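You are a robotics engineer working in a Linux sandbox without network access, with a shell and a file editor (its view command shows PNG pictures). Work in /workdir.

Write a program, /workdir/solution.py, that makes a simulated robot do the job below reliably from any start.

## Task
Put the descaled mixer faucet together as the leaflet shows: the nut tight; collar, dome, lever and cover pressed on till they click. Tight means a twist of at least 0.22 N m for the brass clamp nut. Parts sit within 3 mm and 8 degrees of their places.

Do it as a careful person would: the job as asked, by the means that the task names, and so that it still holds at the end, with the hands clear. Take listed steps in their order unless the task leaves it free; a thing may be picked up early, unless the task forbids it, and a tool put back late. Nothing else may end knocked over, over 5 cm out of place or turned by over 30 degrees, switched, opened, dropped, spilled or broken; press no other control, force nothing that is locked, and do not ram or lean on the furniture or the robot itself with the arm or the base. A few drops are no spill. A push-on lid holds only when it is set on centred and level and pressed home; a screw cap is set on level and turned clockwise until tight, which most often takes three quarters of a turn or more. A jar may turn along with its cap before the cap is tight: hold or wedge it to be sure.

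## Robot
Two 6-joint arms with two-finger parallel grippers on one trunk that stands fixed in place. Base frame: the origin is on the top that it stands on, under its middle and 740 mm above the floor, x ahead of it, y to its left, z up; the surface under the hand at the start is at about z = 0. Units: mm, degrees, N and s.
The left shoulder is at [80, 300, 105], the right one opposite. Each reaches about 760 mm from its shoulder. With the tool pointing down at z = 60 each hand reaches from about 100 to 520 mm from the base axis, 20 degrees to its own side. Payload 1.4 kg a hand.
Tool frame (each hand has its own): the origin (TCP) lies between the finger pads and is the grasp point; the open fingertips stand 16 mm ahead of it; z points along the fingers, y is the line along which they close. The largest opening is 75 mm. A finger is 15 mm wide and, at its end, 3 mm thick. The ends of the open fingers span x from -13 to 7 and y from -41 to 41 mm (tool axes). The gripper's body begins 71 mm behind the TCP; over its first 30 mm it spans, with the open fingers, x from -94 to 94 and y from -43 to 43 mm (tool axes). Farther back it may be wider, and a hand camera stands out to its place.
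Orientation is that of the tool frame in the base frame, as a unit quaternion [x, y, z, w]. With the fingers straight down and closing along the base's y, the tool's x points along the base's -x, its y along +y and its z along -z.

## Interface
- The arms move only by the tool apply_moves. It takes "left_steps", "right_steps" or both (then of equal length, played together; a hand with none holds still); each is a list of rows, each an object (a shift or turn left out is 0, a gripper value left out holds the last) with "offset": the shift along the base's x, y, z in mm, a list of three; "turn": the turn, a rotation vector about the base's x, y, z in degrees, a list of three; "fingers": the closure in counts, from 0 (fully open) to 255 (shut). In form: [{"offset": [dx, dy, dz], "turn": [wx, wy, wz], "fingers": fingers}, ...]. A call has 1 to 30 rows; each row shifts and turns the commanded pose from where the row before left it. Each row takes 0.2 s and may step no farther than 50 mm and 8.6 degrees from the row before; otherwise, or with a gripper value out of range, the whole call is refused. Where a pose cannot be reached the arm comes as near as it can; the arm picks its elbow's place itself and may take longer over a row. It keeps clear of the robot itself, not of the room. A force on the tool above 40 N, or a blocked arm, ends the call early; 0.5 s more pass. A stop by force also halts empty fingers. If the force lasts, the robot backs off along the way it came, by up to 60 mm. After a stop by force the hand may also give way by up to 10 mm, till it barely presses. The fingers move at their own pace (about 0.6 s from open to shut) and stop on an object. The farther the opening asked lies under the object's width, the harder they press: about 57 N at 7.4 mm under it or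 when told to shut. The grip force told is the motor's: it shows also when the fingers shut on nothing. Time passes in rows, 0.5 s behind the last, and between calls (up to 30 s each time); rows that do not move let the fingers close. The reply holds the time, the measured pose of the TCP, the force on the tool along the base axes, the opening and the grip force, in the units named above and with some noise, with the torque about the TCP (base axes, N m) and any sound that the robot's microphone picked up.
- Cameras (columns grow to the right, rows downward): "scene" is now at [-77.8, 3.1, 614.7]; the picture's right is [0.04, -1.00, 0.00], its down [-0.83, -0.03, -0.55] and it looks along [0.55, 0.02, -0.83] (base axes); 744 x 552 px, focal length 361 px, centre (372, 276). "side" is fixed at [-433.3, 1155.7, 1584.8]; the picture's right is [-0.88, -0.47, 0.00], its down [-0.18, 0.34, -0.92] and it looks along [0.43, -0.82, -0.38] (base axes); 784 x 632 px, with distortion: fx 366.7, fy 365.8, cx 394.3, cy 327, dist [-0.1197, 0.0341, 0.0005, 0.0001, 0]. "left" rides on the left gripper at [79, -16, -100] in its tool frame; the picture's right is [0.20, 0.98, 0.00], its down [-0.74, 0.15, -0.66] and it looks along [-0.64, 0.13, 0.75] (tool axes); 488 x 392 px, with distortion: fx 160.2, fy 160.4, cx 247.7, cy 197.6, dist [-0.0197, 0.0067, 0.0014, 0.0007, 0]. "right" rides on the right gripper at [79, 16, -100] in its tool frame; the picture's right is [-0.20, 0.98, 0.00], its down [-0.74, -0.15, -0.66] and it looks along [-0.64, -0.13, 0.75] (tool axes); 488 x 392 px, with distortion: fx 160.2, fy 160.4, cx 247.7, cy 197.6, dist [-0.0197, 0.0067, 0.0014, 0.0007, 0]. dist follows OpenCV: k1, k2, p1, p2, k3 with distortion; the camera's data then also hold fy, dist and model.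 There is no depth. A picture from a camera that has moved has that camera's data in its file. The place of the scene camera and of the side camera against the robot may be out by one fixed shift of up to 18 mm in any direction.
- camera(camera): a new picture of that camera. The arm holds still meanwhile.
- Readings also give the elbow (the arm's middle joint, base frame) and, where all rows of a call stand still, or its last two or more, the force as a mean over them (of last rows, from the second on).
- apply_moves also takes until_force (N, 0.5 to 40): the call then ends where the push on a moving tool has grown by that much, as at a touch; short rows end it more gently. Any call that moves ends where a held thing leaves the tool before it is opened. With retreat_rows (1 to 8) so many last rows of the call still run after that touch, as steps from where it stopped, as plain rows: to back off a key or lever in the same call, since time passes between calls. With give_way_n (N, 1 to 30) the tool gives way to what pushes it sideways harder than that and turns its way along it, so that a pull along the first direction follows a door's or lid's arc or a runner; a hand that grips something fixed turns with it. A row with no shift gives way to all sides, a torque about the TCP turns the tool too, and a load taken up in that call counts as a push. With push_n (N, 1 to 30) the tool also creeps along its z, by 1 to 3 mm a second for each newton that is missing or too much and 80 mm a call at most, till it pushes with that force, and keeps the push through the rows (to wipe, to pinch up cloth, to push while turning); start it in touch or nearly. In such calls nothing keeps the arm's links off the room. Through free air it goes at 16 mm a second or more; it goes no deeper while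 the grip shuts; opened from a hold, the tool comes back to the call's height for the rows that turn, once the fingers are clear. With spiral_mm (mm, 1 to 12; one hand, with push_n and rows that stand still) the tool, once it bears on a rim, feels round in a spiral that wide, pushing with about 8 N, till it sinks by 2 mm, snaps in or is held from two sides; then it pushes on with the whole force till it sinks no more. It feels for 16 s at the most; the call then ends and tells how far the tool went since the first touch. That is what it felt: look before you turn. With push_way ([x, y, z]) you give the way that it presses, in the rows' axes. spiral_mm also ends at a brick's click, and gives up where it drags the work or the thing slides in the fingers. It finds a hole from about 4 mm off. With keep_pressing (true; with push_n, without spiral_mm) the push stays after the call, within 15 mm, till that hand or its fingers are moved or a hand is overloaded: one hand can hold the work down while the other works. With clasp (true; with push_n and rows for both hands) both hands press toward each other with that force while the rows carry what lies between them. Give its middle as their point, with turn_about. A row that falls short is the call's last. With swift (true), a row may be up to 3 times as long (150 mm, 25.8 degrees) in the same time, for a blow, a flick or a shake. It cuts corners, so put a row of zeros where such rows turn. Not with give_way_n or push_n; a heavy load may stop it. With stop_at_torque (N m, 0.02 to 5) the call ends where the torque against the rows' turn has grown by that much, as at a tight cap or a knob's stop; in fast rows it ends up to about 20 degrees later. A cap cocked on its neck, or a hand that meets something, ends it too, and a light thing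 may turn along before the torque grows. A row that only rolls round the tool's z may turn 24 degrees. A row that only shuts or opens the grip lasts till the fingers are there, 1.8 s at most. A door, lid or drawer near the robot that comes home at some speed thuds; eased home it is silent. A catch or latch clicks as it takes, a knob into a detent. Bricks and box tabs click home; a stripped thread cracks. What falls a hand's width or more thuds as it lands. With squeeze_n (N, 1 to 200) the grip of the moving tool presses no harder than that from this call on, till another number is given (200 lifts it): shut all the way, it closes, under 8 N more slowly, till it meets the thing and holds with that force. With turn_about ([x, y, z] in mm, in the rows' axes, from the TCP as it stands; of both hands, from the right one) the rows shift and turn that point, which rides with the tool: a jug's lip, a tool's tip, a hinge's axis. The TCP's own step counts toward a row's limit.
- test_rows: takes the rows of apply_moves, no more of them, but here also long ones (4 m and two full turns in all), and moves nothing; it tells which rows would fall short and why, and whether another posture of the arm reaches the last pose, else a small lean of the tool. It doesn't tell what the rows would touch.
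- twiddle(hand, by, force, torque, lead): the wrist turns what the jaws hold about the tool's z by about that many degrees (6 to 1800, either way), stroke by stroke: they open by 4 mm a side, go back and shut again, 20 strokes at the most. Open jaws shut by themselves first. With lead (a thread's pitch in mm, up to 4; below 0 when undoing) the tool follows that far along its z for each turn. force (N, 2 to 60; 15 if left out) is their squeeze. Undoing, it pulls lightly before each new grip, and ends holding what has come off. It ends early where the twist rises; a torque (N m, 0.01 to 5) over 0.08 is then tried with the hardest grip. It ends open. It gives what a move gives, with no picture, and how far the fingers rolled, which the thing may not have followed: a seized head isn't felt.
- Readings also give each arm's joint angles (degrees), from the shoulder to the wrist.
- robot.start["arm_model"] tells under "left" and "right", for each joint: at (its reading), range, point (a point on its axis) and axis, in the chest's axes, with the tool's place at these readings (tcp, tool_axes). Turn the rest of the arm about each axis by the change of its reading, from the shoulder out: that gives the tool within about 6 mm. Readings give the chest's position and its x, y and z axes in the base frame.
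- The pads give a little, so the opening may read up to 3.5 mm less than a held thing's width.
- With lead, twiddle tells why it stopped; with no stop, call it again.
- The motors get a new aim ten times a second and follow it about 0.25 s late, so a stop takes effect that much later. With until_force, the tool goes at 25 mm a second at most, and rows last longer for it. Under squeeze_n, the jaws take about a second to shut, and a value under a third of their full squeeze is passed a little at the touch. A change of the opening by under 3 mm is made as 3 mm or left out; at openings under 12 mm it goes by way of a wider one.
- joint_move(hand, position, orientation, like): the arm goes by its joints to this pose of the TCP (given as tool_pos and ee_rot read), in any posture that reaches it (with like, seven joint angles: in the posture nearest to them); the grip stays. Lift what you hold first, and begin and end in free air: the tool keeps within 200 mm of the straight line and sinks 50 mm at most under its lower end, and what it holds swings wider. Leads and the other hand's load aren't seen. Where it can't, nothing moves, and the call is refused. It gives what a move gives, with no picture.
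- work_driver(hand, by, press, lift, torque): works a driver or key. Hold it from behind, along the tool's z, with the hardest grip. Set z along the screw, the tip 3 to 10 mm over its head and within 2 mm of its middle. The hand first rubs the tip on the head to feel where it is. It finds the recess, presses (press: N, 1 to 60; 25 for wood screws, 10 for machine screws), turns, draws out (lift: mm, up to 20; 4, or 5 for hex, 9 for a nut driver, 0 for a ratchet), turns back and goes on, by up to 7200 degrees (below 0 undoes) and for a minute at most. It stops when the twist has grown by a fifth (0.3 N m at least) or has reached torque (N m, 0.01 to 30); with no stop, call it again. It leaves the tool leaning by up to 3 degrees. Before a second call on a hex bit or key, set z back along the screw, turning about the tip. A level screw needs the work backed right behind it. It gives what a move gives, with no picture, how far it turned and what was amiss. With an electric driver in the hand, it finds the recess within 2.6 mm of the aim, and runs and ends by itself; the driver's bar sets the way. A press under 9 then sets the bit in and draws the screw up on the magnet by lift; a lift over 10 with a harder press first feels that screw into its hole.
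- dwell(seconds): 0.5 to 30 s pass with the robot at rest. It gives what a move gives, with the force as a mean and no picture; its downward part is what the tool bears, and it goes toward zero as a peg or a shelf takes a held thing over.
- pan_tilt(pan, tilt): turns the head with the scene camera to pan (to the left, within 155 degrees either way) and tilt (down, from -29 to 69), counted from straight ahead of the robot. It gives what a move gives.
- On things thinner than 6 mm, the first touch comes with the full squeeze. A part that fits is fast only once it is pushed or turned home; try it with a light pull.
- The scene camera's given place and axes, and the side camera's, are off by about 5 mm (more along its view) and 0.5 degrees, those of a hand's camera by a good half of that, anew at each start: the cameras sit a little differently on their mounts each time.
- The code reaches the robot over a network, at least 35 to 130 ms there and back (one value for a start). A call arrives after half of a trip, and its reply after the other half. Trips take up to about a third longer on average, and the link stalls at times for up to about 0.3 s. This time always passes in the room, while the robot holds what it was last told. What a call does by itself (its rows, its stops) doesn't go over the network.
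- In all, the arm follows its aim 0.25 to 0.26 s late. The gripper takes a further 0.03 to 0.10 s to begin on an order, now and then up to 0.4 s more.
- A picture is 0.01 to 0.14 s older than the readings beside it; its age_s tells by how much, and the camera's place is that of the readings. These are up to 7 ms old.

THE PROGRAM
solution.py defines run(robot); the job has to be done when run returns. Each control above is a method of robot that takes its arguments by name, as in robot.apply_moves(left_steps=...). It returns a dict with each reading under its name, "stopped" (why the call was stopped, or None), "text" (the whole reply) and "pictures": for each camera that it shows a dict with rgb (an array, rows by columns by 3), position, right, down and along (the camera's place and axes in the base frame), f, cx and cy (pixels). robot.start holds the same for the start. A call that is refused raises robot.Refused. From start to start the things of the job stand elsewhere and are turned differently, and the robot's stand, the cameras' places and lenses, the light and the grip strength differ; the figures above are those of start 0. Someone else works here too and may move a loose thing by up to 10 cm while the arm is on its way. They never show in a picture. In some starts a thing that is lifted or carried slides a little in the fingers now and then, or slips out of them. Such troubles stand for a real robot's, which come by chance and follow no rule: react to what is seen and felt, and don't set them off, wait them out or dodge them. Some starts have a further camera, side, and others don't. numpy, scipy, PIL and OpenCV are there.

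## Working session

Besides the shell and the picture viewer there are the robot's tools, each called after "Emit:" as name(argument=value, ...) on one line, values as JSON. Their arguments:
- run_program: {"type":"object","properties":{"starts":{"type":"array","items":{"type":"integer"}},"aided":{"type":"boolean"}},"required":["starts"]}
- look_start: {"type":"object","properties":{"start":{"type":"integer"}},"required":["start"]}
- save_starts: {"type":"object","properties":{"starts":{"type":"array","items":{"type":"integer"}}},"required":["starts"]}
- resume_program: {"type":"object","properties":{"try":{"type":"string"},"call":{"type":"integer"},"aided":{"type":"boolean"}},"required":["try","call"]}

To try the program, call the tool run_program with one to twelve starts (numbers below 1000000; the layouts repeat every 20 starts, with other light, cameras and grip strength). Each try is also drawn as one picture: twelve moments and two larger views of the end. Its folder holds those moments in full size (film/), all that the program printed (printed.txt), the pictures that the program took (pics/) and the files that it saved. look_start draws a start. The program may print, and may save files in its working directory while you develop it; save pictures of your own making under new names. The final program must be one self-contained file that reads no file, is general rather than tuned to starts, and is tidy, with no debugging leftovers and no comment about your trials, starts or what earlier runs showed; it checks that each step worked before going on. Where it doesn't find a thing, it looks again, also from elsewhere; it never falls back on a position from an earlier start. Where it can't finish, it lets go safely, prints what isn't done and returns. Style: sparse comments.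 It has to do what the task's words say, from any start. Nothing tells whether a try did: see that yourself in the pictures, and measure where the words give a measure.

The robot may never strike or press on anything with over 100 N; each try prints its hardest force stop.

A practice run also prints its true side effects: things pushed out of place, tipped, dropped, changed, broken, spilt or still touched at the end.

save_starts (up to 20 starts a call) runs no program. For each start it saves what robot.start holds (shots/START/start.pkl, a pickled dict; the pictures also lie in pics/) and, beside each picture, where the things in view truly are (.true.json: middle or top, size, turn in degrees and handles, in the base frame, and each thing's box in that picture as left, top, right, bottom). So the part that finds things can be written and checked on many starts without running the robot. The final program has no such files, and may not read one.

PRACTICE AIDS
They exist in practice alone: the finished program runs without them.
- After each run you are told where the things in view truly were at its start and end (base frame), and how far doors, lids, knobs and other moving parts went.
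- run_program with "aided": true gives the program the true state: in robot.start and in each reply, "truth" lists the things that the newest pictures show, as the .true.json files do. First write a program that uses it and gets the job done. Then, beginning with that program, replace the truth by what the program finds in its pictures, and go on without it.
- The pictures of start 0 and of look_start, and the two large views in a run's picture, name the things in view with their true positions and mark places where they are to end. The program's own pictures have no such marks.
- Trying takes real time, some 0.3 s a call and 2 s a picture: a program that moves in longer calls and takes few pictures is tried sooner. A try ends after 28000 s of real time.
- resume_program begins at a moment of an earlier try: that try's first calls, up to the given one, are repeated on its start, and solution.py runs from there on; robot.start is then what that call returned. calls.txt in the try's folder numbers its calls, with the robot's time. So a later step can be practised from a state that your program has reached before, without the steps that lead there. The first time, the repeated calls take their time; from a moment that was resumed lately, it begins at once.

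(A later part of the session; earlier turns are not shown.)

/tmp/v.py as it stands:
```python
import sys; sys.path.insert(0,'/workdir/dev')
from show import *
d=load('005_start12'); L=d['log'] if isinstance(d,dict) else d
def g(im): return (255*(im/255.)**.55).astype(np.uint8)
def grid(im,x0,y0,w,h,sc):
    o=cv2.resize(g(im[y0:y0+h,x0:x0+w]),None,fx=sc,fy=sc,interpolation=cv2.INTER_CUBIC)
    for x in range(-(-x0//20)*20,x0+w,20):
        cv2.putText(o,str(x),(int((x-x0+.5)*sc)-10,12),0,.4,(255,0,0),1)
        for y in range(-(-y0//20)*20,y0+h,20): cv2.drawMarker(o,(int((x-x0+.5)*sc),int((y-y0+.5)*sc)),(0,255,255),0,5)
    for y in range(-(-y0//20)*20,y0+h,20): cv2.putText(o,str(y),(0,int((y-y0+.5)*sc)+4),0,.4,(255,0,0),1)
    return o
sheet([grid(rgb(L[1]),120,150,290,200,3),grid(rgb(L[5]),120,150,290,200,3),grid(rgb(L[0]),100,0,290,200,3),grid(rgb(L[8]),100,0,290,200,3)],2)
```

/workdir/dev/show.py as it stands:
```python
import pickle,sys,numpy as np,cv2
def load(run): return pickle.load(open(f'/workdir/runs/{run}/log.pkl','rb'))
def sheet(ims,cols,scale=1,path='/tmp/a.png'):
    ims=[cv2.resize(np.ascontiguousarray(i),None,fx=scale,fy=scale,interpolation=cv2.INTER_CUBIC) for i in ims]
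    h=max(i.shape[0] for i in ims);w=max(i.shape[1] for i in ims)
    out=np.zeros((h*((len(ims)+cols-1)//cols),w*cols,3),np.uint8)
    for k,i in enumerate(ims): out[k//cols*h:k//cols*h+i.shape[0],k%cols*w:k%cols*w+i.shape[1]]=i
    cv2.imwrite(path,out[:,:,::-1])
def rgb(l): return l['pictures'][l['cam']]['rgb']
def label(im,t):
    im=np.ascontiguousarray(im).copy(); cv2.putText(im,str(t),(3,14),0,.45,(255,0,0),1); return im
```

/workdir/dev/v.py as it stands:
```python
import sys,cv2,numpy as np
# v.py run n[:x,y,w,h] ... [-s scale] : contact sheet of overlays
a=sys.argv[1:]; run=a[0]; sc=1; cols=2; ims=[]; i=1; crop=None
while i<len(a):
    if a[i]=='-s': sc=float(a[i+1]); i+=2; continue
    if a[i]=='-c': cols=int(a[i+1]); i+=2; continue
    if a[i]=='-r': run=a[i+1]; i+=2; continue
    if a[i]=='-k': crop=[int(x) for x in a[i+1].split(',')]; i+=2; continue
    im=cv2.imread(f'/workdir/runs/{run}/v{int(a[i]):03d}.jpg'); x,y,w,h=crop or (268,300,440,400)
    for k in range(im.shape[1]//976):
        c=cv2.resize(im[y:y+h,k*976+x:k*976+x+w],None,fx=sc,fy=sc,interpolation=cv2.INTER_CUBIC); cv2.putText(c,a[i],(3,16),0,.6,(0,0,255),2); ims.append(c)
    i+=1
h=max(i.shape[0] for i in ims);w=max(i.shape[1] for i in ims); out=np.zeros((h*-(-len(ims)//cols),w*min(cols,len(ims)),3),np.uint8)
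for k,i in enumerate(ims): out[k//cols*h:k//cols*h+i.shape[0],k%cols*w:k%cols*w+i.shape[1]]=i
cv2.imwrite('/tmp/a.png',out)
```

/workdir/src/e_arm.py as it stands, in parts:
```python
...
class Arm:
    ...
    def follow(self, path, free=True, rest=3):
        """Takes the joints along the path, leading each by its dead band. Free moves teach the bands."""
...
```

Emit:
run_program(starts=[0,4], aided=true)

```text
start 0: the program ran to its end; ended at 353 s after 285 calls; force stops 0; side effects: none; picture: runs/011_start0/film.png
truly, at the start (base frame, mm): faucet body middle [335.0, 11.0, 80.0], turned -115.0 degrees; white glide ring middle [446.0, -201.0, 15.0], turned -92.0 degrees; black seal ring middle [440.0, -341.0, 15.0], turned -92.0 degrees; swivel spout middle [370.0, 345.0, 39.0], turned -90.0 degrees; black seal ring middle [361.0, -197.0, 15.0], turned -92.0 degrees; white glide ring middle [355.0, -337.0, 15.0], turned -92.0 degrees; blue mixer cartridge middle [266.0, -269.0, 41.0], turned -2.0 degrees; chrome collar middle [274.0, -193.0, 10.0], turned -92.0 degrees; brass clamp nut middle [267.0, -343.0, 18.0], turned -92.0 degrees; chrome dome middle [451.0, 210.0, 21.0], turned -90.0 degrees; mixer lever middle [308.0, 255.0, 20.0], turned -90.0 degrees; grey screw cover middle [278.0, 192.0, 10.0], turned -90.0 degrees; orange tray middle [363.0, 280.0, 17.0], turned -90.0 degrees; yellow tray middle [358.0, -267.0, 6.0], turned -92.0 degrees; faucet leaflet middle [623.0, 303.0, 133.0], turned -92.0 degrees
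truly, at the end (base frame, mm): faucet body middle [335.0, 11.0, 80.0], turned -115.0 degrees; white glide ring middle [335.0, 10.0, 77.0], turned -59.0 degrees; black seal ring middle [335.0, 10.0, 82.0], turned -36.0 degrees; swivel spout middle [324.0, 81.0, 119.0], turned -171.0 degrees; black seal ring middle [335.0, 11.0, 128.0], turned -61.0 degrees; white glide ring middle [335.0, 11.0, 133.0], turned -37.0 degrees; blue mixer cartridge middle [266.0, -270.0, 41.0], turned -2.0 degrees; chrome collar middle [335.0, 11.0, 142.0], turned -81.0 degrees; brass clamp nut middle [267.0, -343.0, 18.0], turned -92.0 degrees; chrome dome middle [451.0, 210.0, 21.0], turned -90.0 degrees; mixer lever middle [308.0, 255.0, 20.0], turned -90.0 degrees; grey screw cover middle [278.0, 192.0, 10.0], turned -90.0 degrees; orange tray middle [363.0, 280.0, 17.0], turned -90.0 degrees; yellow tray middle [358.0, -267.0, 6.0], turned -92.0 degrees; faucet leaflet middle [623.0, 303.0, 133.0], turned -92.0 degrees

start 4: the program ran to its end; ended at 360 s after 275 calls; force stops 0; side effects: none; picture: runs/011_start4/film.png
truly, at the start (base frame, mm): faucet body middle [357.0, -53.0, 80.0], turned -82.0 degrees; white glide ring middle [447.0, -252.0, 15.0], turned -90.0 degrees; black seal ring middle [448.0, -392.0, 15.0], turned -90.0 degrees; swivel spout middle [370.0, 295.0, 39.0], turned -90.0 degrees; black seal ring middle [362.0, -252.0, 15.0], turned -90.0 degrees; white glide ring middle [363.0, -392.0, 15.0], turned -90.0 degrees; blue mixer cartridge middle [270.0, -329.0, 41.0], turned 0.0 degrees; chrome collar middle [275.0, -253.0, 10.0], turned -90.0 degrees; brass clamp nut middle [275.0, -403.0, 18.0], turned -90.0 degrees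; chrome dome middle [451.0, 160.0, 21.0], turned -90.0 degrees; mixer lever middle [308.0, 205.0, 20.0], turned -90.0 degrees; grey screw cover middle [278.0, 142.0, 10.0], turned -90.0 degrees; yellow tray middle [362.0, -322.0, 6.0], turned -90.0 degrees; orange tray middle [363.0, 230.0, 17.0], turned -90.0 degrees; faucet leaflet middle [618.0, 268.0, 133.0], turned -92.0 degrees; address label middle [340.0, 500.0, -225.0], turned -90.0 degrees
truly, at the end (base frame, mm): faucet body middle [357.0, -53.0, 80.0], turned -82.0 degrees; white glide ring middle [356.0, -54.0, 78.0], turned -57.0 degrees; black seal ring middle [356.0, -54.0, 83.0], turned -35.0 degrees; swivel spout middle [195.0, -75.0, 25.0], turned -178.0 degrees; black seal ring middle [357.0, -53.0, 88.0], turned -60.0 degrees; white glide ring middle [357.0, -54.0, 93.0], turned -49.0 degrees; blue mixer cartridge middle [271.0, -329.0, 41.0], turned 0.0 degrees; chrome collar middle [357.0, -53.0, 142.0], turned -51.0 degrees; brass clamp nut middle [275.0, -403.0, 18.0], turned -90.0 degrees; chrome dome middle [451.0, 160.0, 21.0], turned -90.0 degrees; mixer lever middle [308.0, 205.0, 20.0], turned -90.0 degrees; grey screw cover middle [278.0, 142.0, 10.0], turned -90.0 degrees; orange tray middle [363.0, 230.0, 17.0], turned -90.0 degrees; yellow tray middle [363.0, -322.0, 6.0], turned -90.0 degrees; faucet leaflet middle [618.0, 268.0, 133.0], turned -92.0 degrees
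```

```bash
cd /workdir && for s in 0 4; do grep -v -E "approach|File|~~|align (white|colla|spout)|lowered white|gripped [wsc]" runs/011_start$s/log.txt | cut -c1-200 | sed 's/palm \[[^]]*\]\[[^]]*\]//'; done
```

```text
[5] survey met fauc.72 yell.67 oran.53 #1
[7] survey met fauc.76 yell.65 oran.57 whit.92 blac.92 spou.42 blac.84 whit.82 coll.60 cart.62 nut.68 dome.57 leve.46 cove.94 #2 joints=[-1.4  0.2  0.4  1.9 -2.8  0. ]
[8] survey met fauc.74 oran.75 #3
[10] survey met fauc.78 yell.55 oran.71 whit.80 blac.74 spou.60 blac.83 whit.82 coll.58 cart.66 nut.82 dome.45 leve.57 cove.94 #4 joints=[ 0.6 -0.8 -0.1  0.1  0.1 -2.1]
[28] lifted white at [ 438.9 -202.2   61.1] tilt 2.0 yaw 178.1  TRUE [ 443. -203.   60.] t2 y177 met whit.73 yell.62 #7 opening=52.9
[57] released white on [ 0.2 -0.2 75.4] tilt 0.1 yaw 57.0 TRUE [ 0.  0. 75.] t0 y56 met fauc.72 whit.79 #12
CHECKPOINT 0 call 57
[71] gripped black at [ 435.8 -341.3   11.5] tilt 0.0 yaw 178.0 opening=5.1
[73] lifted black at [ 435.  -340.1   68.4] tilt 0.9 yaw 177.9  TRUE [ 439. -340.   67.] t3 y-179 met blac.86 yell.72 #15 opening=5.1
[77] align black on [ -2.3   0.1 171.6] tilt 0.4 yaw 77.2  TRUE [ -2.   0. 170.] t1 y79 met fauc.70 blac.79 #16
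[83] align black on [ -0.3  -0.6 168.6] tilt 0.4 yaw 77.5  TRUE [ -0.  -1. 167.] t1 y79 met fauc.71 blac.80 #17
[89] align black on [  0.1   0.5 161.2] tilt 0.3 yaw 77.6  TRUE [  0.   0. 159.] t1 y79 met fauc.72 blac.76 #18
[93] released black on [-0.1 -0.3 81.2] tilt 0.2 yaw 77.7 TRUE [ 0.  0. 80.] t0 y79 met fauc.69 blac.81 #19
CHECKPOINT 1 call 93
[110] lifted spout at [439.5 345.4  47.7] tilt 3.4 yaw -177.8  TRUE [440. 345.  46.] t2 y-180 met spou.53 oran.73 #22 opening=53.2
[134] lowered spout on [  0.3   1.4 152.7] tilt 0.3 yaw -55.0  to=151.0 force=[ 6.6 -6.3  1.5] opening=53.2
[136] lowered spout on [-0.4 -0.5 89.3] tilt 0.4 yaw -55.0  to=87.5 force=[-1.8  0.8 -0.3] opening=53.1
[137] lowered spout on [-1.1  0.2 87.1] tilt 0.3 yaw -54.8  to=83.5 force=[0.3 0.3 1.7] opening=53.1
[139] down spout on [-0.9  0.2 87.1] tilt 0.2 yaw -54.8  TRUE [ 0. -0. 86.] t0 y-56 met fauc.65 spou.47 #27
[143] released spout on [ 0.1 -0.1 87.3] tilt 0.6 yaw -56.5 TRUE [ 0. -0. 81.] t2 y-56 met fauc.64 spou.56 #28
CHECKPOINT 2 call 143
[161] gripped black at [ 358.6 -197.6   11.9] tilt 0.0 yaw 178.0 opening=5.0
[163] lifted black at [ 356.9 -199.7   70.1] tilt 0.5 yaw 178.2  TRUE [ 359. -200.   70.] t1 y-180 met blac.90 fauc.47 yell.69 #31 opening=5.0
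[167] align black on [  1.3   1.  173.2] tilt 0.3 yaw 53.1  TRUE [  2.   1. 172.] t1 y55 met fauc.67 blac.85 #32
[173] align black on [  1.8  -0.4 168. ] tilt 0.3 yaw 53.3  TRUE [  3.  -1. 166.] t1 y55 met fauc.64 blac.78 #33
[179] align black on [  1.   -1.4 163.1] tilt 0.3 yaw 53.1  TRUE [  1.  -2. 162.] t1 y55 met fauc.67 blac.79 #34
[185] align black on [  0.3  -0.6 160.9] tilt 0.2 yaw 53.1  TRUE [  0.  -1. 159.] t1 y55 met fauc.66 blac.79 #35
[190] released black on [ -0.1  -0.6 126.1] tilt 0.2 yaw 53.1 TRUE [  0.   0. 143.] t10 y55 met fauc.62 blac.33 #36
CHECKPOINT 3 call 190
[202] lifted white at [ 350.3 -336.4   74.5] tilt 0.5 yaw 178.0  TRUE [ 354. -338.   73.] t1 y178 met whit.74 yell.68 #39 opening=53.2
[230] released white on [ -0.1  -0.4 130.9] tilt 0.0 yaw 79.0 TRUE [  0.   0. 129.] t2 y78 met fauc.72 whit.82 #44
CHECKPOINT 4 call 230
[245] lifted colla at [ 272.5 -192.9   61.3] tilt 2.0 yaw 178.2  TRUE [ 274. -194.   62.] t0 y178 met coll.66 fauc.66 yell.61 oran.65 #47 opening=54.4
[272] lowered colla on [ -0.    0.7 148.2] tilt 0.8 yaw 34.6  to=151.0 force=[4.5 6.7 3.6] opening=54.4
[273] lowered colla on [ -0.5   0.6 137.2] tilt 0.6 yaw 34.6  to=138 force=[5.8 7.4 5.1] opening=54.4
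[274] lowered colla on [ -1.    0.6 137. ] tilt 0.2 yaw 34.6  to=134 force=[4.5 6.6 6.9] opening=54.4
[276] down colla on [ -0.   -0.4 136.9] tilt 0.2 yaw 34.7  TRUE [  0.   0. 137.] t2 y34 met fauc.66 coll.52 #52
[277] pressed colla on [  2.    0.4 134.8] tilt 0.5 yaw 34.7  n=5 force=[-0.1 -0.7  6.4] heard=0 limit=32.7
[278] pressed colla on [  3.1   0.7 133.2] tilt 0.8 yaw 35.0  n=10 force=[ 0.5 -0.1 13.9] heard=0 limit=30.3
[279] pressed colla on [  3.9   2.2 131.6] tilt 1.3 yaw 35.0  n=15 force=[ 1.   0.1 19.5] heard=0 limit=28.2
    apply_moves stopped: None | heard: snap
[280] pressed colla on [  5.6   3.8 126.4] tilt 2.2 yaw 35.2  n=20 force=[ 0.5 -1.3 21.3] heard=1 limit=25.7
[285] released colla on [ -0.   -0.1 136.4] tilt 0.4 yaw 34.9 TRUE [  0.   0. 136.] t0 y34 met fauc.68 coll.53 #53
CHECKPOINT 5 call 285
wall 630.3944075107574
[5] survey met fauc.77 yell.68 oran.65 #1
[7] survey met fauc.71 yell.73 oran.63 whit.88 blac.82 spou.39 blac.81 whit.81 coll.64 cart.63 nut.82 dome.47 leve.46 cove.92 #2 joints=[-0.4 -0.3  0.2  1.1 -1.3 -1.9]
[8] survey met fauc.56 oran.76 #3
[10] survey met fauc.73 yell.50 oran.53 whit.81 blac.73 spou.54 blac.77 whit.82 coll.55 cart.62 nut.81 dome.44 leve.56 cove.86 #4 joints=[ 0.9 -0.9 -0.4 -1.   2.   0.6]
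[28] lifted white at [ 443.  -252.1   63.6] tilt 1.8 yaw -179.9  TRUE [ 445. -253.   63.] t1 y-180 met whit.70 fauc.58 yell.70 #7 opening=53.1
[57] released white on [ 0.2  0.1 74.6] tilt 0.2 yaw 25.2 TRUE [ 1.  1. 75.] t0 y25 met fauc.72 whit.77 #12
CHECKPOINT 0 call 57
[69] gripped black at [ 445.6 -391.4   11.6] tilt 0.0 yaw 180.0 opening=4.6
[71] lifted black at [ 446.7 -390.5   68.5] tilt 1.2 yaw 179.8  TRUE [ 449. -391.   68.] t1 y-173 met blac.92 yell.76 #15 opening=4.6
[75] align black on [ -2.4  -0.2 169.2] tilt 1.0 yaw 45.6  TRUE [ -1.   0. 169.] t1 y52 met fauc.68 blac.81 #16
[81] align black on [  1.4  -0.9 166.9] tilt 0.2 yaw 45.5  TRUE [  2.  -0. 167.] t1 y52 met fauc.70 blac.78 #17
[86] align black on [  0.1   0.2 162.3] tilt 0.3 yaw 45.6  TRUE [  1.   1. 161.] t1 y52 met fauc.73 blac.77 #18
[90] released black on [ 0.1 -0.1 80.6] tilt 0.2 yaw 45.6 TRUE [ 1. -0. 80.] t0 y47 met fauc.67 blac.73 #19
CHECKPOINT 1 call 90
[107] lifted spout at [443.6 288.2  51.8] tilt 1.7 yaw 175.8  TRUE [436. 295.  26.] t8 y-179 met spou.40 oran.35 #22 opening=53.5
[134] lowered spout on [ -0.8  -0.4 164.7] tilt 2.0 yaw -54.9  to=151.0 force=[ 7.7 -7.4 11. ] opening=53.5
[136] lowered spout on [ -3.    6.3 160.1] tilt 9.3 yaw -54.9  to=87.5 force=[-0.7  2.2 20.9] opening=53.5
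[138] lowered spout on [ -5.1   6.5 159.8] tilt 9.6 yaw -54.9  to=83.5 force=[-1.3  2.5 21.9] opening=53.5
[140] down spout on [ -4.8   6.  161.1] tilt 9.4 yaw -54.9  TRUE [ -2.   2. 146.] t5 y-50 met fauc.57 spou.25 #27
[144] released spout on [ 0.4 -0.3 82.7] tilt 1.3 yaw -59.0 TRUE [171.  69. -29.] t12 y-96 met fauc.66 spou.37 #28
CHECKPOINT 2 call 144
[159] gripped black at [ 359.8 -251.8   11.7] tilt 0.0 yaw -180.0 opening=5.0
[161] lifted black at [ 354.8 -251.3   68.1] tilt 1.8 yaw -179.8  TRUE [ 358. -251.   66.] t2 y176 met blac.89 fauc.51 yell.73 #31 opening=5.0
[165] align black on [ -2.8   0.  177. ] tilt 0.7 yaw 22.8  TRUE [ -3.   0. 176.] t1 y18 met fauc.72 blac.85 #32
[171] align black on [ -1.3  -0.9 165.6] tilt 0.1 yaw 22.9  TRUE [ -1.  -1. 164.] t0 y18 met fauc.70 blac.78 #33
[177] align black on [ -0.   -1.  163.8] tilt 0.1 yaw 23.2  TRUE [ -0.  -1. 163.] t0 y18 met fauc.73 blac.79 #34
[183] align black on [  0.9  -0.7 161.7] tilt 0.2 yaw 23.2  TRUE [  1.  -0. 160.] t1 y18 met fauc.73 blac.78 #35
[191] released black on [  0.6   0.2 120.3] tilt 0.2 yaw 23.2 TRUE [  0.   0. 142.] t15 y20 met fauc.61 blac.12 #36
CHECKPOINT 3 call 191
[203] lifted white at [ 361.3 -391.    74.6] tilt 0.4 yaw 179.8  TRUE [ 363. -393.   74.] t0 y-180 met whit.75 yell.69 #39 opening=53.1
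[225] released white on [  0.2  -0.1 125.7] tilt 0.1 yaw 39.0 TRUE [ 0.  1. 90.] t0 y33 met fauc.70 whit.25 #43
CHECKPOINT 4 call 225
[239] lifted colla at [ 274.1 -253.6   63.7] tilt 0.7 yaw 179.8  TRUE [ 274. -254.   64.] t0 y-180 met coll.61 fauc.66 yell.56 #46 opening=54.2
[262] lowered colla on [  0.4  -1.3 151.1] tilt 0.3 yaw 30.1  to=151.0 force=[4.4 3.9 4. ] opening=54.0
[263] lowered colla on [ -0.6  -0.3 137.7] tilt 0.3 yaw 29.7  to=138 force=[5.9 5.3 5. ] opening=54.0
[264] lowered colla on [ -0.3  -1.  137.3] tilt 0.2 yaw 30.1  to=134 force=[5.6 5.3 6.1] opening=54.0
[266] down colla on [ -0.8  -0.7 137.3] tilt 0.2 yaw 30.1  TRUE [  0.   0. 137.] t1 y31 met fauc.66 coll.60 #51
[267] pressed colla on [ -0.2  -0.6 135.8] tilt 0.3 yaw 30.0  n=5 force=[-1.9 -1.8  4.3] heard=0 limit=27.5
[268] pressed colla on [  0.7  -0.4 134.8] tilt 0.5 yaw 30.1  n=10 force=[-2.2 -1.9 10.3] heard=0 limit=25.7
[269] pressed colla on [  1.9  -0.1 133.5] tilt 0.9 yaw 30.2  n=15 force=[-1.3 -1.9 16.1] heard=0 limit=23.8
    apply_moves stopped: None | heard: snap
[270] pressed colla on [  3.3   0.8 128. ] tilt 1.9 yaw 30.2  n=20 force=[-1.8 -2.1 20.2] heard=1 limit=22.0
[275] released colla on [ -0.    0.1 136.3] tilt 0.3 yaw 30.2 TRUE [  0.   0. 136.] t0 y31 met fauc.67 coll.57 #52
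CHECKPOINT 5 call 275
wall 644.3523461818695
```

```bash
cd /workdir && grep -E "approach spout|align spout|gripped spout" runs/011_start4/log.txt | cut -c1-220; cd dev; python v.py 011_start4 -c 3 -s 0.75 -k 168,150,640,520 20 21 22 23 36 
```

```text
[98] approach spout at [443.1 293.5   4.3] tilt 0.0 yaw 178.2 TRUE [440. 295.   4.] t0 y-180 met spou.19 oran.31 #20
[101] approach spout at [445.4 289.6   4.2] tilt 0.0 yaw 176.2 TRUE [440. 295.   4.] t0 y-180 met spou.24 oran.40 #21
[105] gripped spout at [445.4 289.6   4.2] tilt 0.0 yaw 176.2 opening=53.8
[111] align spout on [  4.9  -2.2 166.5] tilt 1.2 yaw -55.1 palm [-3.5 -0.5  0.2][ 0.3 -1.3 -0.1] TRUE [  5.  -4. 139.] t9 y-51 met fauc.61 spou.36 #23
[117] align spout on [ -0.3  -0.6 166.3] tilt 0.3 yaw -54.9 palm [-3.9 -0.5  0.4][ 0.2 -1.5 -0.1] TRUE [ -1.  -1. 138.] t9 y-51 met fauc.60 spou.41 #24
[123] align spout on [ -1.8  -0.7 164.8] tilt 0.4 yaw -54.8 palm [-3.7 -0.6  0.3][ 0.2 -1.6 -0.1] TRUE [ -1.  -1. 135.] t10 y-51 met fauc.56 spou.42 #25
[129] align spout on [ -0.5  -0.9 164. ] tilt 0.1 yaw -55.0 palm [-3.7 -0.6  0.3][ 0.2 -1.6 -0.1] TRUE [  0.  -1. 135.] t9 y-51 met fauc.59 spou.40 #26
```

View /tmp/a.png

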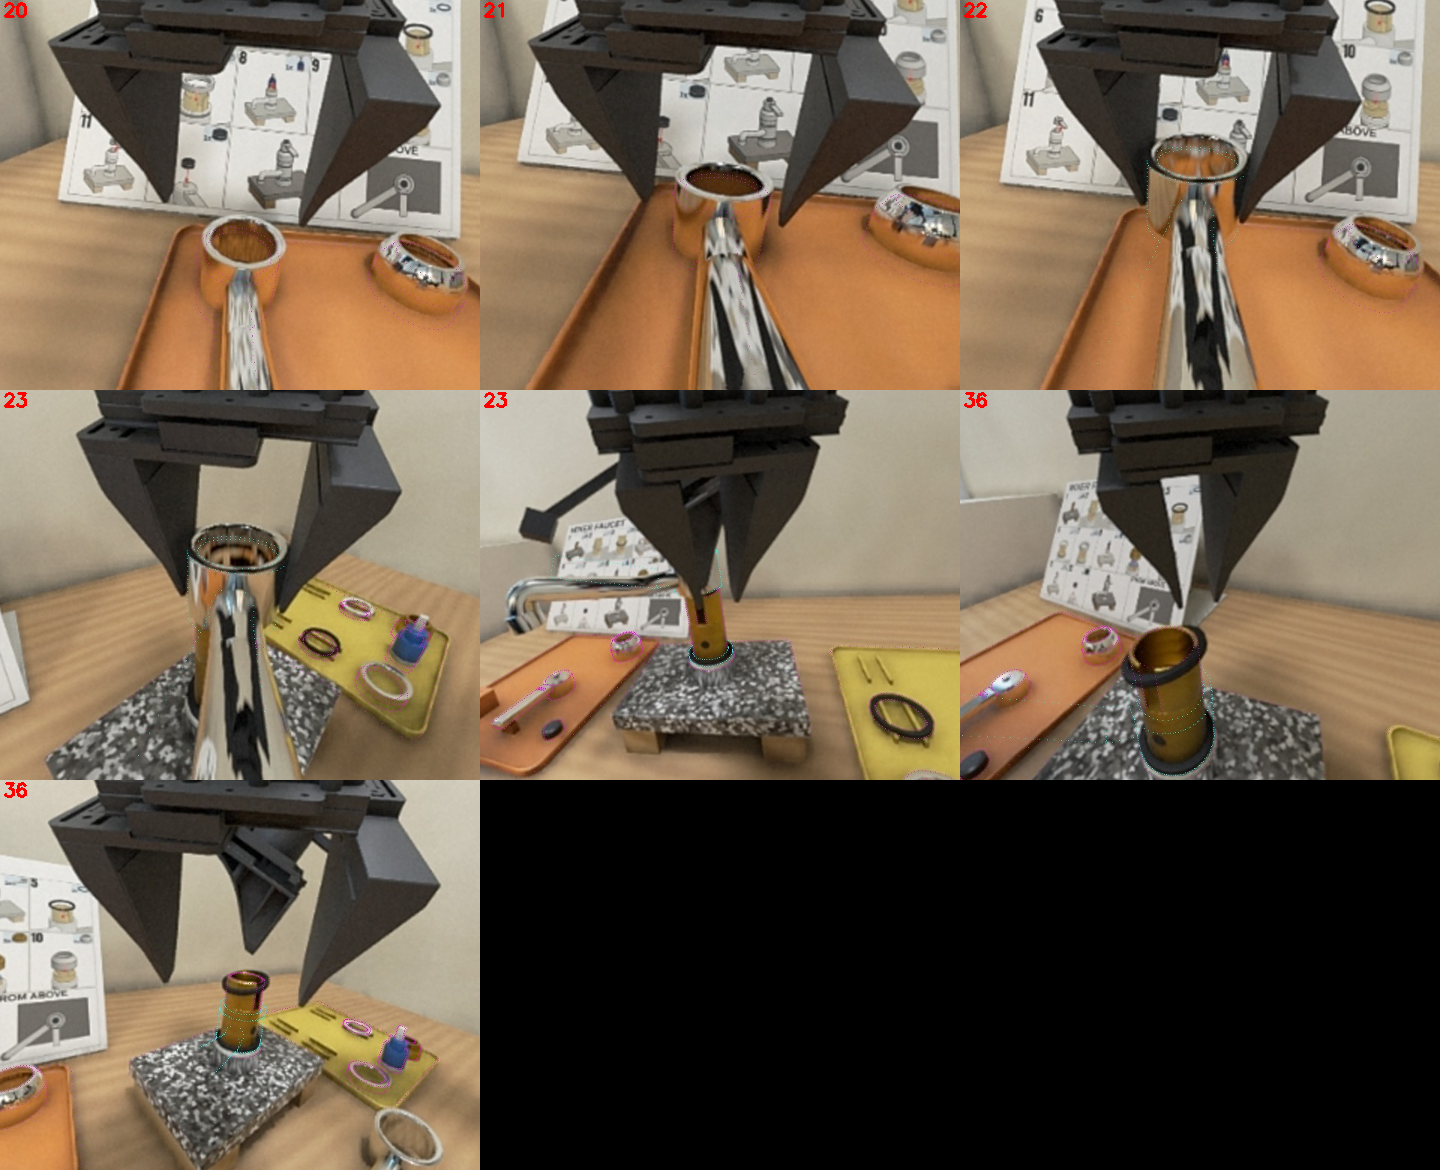

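```bash
cd /workdir; cd dev && cat > t13.py <<'E'
import pickle,sys,numpy as np
np.set_printoptions(precision=2,suppress=True,linewidth=200)
F=[f for r in sys.argv[1:] for f in pickle.load(open(f'/workdir/runs/{r}/follow.pkl','rb'))]
R=[]
for side,free,q0,path,q1,w0,w1,cmd,play in F:
    if not free: continue
    for j in range(6): R.append((j,abs(path-q0).max(),path[-1][j]-q0[j],q1[j]-q0[j],w0[j],w1[j],play[j,1]))
R=np.array(R)
for j in range(6):
    r=R[R[:,0]==j]; print('J',j+1,'half',r[-1,6].round(2))
    for name,m in (('still',(abs(r[:,2])<=.06)&(r[:,1]<3)),('tiny same',(abs(r[:,2])>.06)&(abs(r[:,2])<.4)&(r[:,4]==r[:,5])&(r[:,1]<3)),('tiny rev',(abs(r[:,2])>.06)&(abs(r[:,2])<.4)&(r[:,4]!=r[:,5])&(r[:,1]<3)),('small same',(abs(r[:,2])>=.4)&(r[:,4]==r[:,5])&(r[:,1]<3)),('small rev',(abs(r[:,2])>=.4)&(r[:,4]!=r[:,5])&(r[:,1]<3)),('mid',(r[:,1]>=3)&(r[:,1]<20)),('big',r[:,1]>=20)):
        e=(r[m,3]-r[m,2])*r[m,5]
        if m.sum(): print(f'   {name:11s} n={m.sum():3d} over {e.mean():.2f} sd {e.std():.2f}',np.percentile(e,[5,25,50,75,95]))
E
python t13.py 011_start0 011_start4
```

```text
J 1 half 0.22
   still       n= 82 over 0.02 sd 0.06 [-0.07 -0.02  0.01  0.05  0.13]
   tiny same   n= 42 over -0.06 sd 0.09 [-0.2  -0.11 -0.05 -0.02  0.07]
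   tiny rev    n= 59 over 0.09 sd 0.08 [-0.03  0.04  0.1   0.14  0.23]
   small same  n=  2 over -0.15 sd 0.10 [-0.24 -0.2  -0.15 -0.11 -0.07]
   small rev   n=  3 over -0.07 sd 0.01 [-0.08 -0.08 -0.08 -0.07 -0.06]
   mid         n= 41 over 0.03 sd 0.15 [-0.17 -0.05  0.    0.1   0.32]
   big         n= 42 over -0.02 sd 0.41 [-0.75 -0.2   0.04  0.25  0.55]
J 2 half 0.94
   still       n= 48 over 0.00 sd 0.05 [-0.07 -0.04  0.    0.04  0.08]
   tiny same   n= 75 over -0.10 sd 0.16 [-0.31 -0.2  -0.14 -0.05  0.19]
   tiny rev    n= 38 over 0.02 sd 0.18 [-0.23 -0.08  0.01  0.1   0.32]
   small same  n= 18 over -0.15 sd 0.20 [-0.49 -0.24 -0.2  -0.02  0.17]
   small rev   n=  9 over -0.04 sd 0.26 [-0.37 -0.18 -0.11  0.11  0.37]
   mid         n= 41 over -0.15 sd 0.60 [-1.27 -0.36 -0.05  0.13  0.73]
   big         n= 42 over 0.27 sd 0.75 [-0.81 -0.3   0.17  0.91  1.5 ]
J 3 half 1.02
   still       n= 29 over 0.09 sd 0.18 [-0.14 -0.04  0.08  0.21  0.41]
   tiny same   n= 46 over -0.06 sd 0.23 [-0.4  -0.19 -0.06  0.04  0.34]
   tiny rev    n= 48 over 0.06 sd 0.26 [-0.27 -0.15  0.03  0.18  0.5 ]
   small same  n= 33 over -0.12 sd 0.39 [-0.65 -0.38 -0.15  0.13  0.61]
   small rev   n= 32 over 0.13 sd 0.37 [-0.45 -0.12  0.13  0.43  0.63]
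   mid         n= 41 over -0.12 sd 0.34 [-0.67 -0.37 -0.07  0.11  0.37]
   big         n= 42 over -0.03 sd 0.44 [-0.65 -0.32 -0.08  0.26  0.74]
J 4 half 0.94
   still       n= 30 over 0.08 sd 0.17 [-0.13 -0.05  0.04  0.17  0.37]
   tiny same   n= 46 over 0.05 sd 0.17 [-0.19 -0.07  0.04  0.14  0.33]
   tiny rev    n= 58 over 0.04 sd 0.22 [-0.21 -0.12  0.01  0.14  0.45]
   small same  n= 32 over -0.24 sd 0.38 [-0.76 -0.55 -0.33  0.01  0.45]
   small rev   n= 22 over 0.10 sd 0.48 [-0.53 -0.14  0.1   0.23  1.16]
   mid         n= 41 over -0.14 sd 0.41 [-0.99 -0.32 -0.03  0.15  0.38]
   big         n= 42 over -0.01 sd 0.26 [-0.42 -0.22 -0.02  0.22  0.32]
J 5 half 0.97
   still       n= 51 over 0.05 sd 0.11 [-0.11 -0.02  0.04  0.1   0.28]
   tiny same   n= 64 over -0.05 sd 0.14 [-0.27 -0.15 -0.08  0.02  0.18]
   tiny rev    n= 65 over 0.08 sd 0.12 [-0.12 -0.    0.1   0.15  0.24]
   small same  n=  3 over -0.03 sd 0.10 [-0.14 -0.09 -0.03  0.03  0.09]
   small rev   n=  5 over 0.08 sd 0.36 [-0.21 -0.12 -0.12  0.1   0.64]
   mid         n= 41 over 0.01 sd 0.18 [-0.23 -0.11 -0.03  0.11  0.32]
   big         n= 42 over -0.10 sd 0.33 [-0.75 -0.3  -0.03  0.13  0.32]
J 6 half 0.63
   still       n= 76 over 0.05 sd 0.11 [-0.08 -0.02  0.03  0.09  0.25]
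   tiny same   n= 38 over -0.01 sd 0.11 [-0.15 -0.08 -0.03  0.09  0.16]
   tiny rev    n= 72 over 0.05 sd 0.15 [-0.22 -0.02  0.05  0.12  0.33]
   small same  n=  1 over 0.01 sd 0.00 [0.01 0.01 0.01 0.01 0.01]
   small rev   n=  1 over -0.32 sd 0.00 [-0.32 -0.32 -0.32 -0.32 -0.32]
   mid         n= 41 over 0.07 sd 0.18 [-0.15 -0.04  0.05  0.17  0.37]
   big         n= 42 over -0.16 sd 0.31 [-0.67 -0.33 -0.13  0.03  0.32]
```

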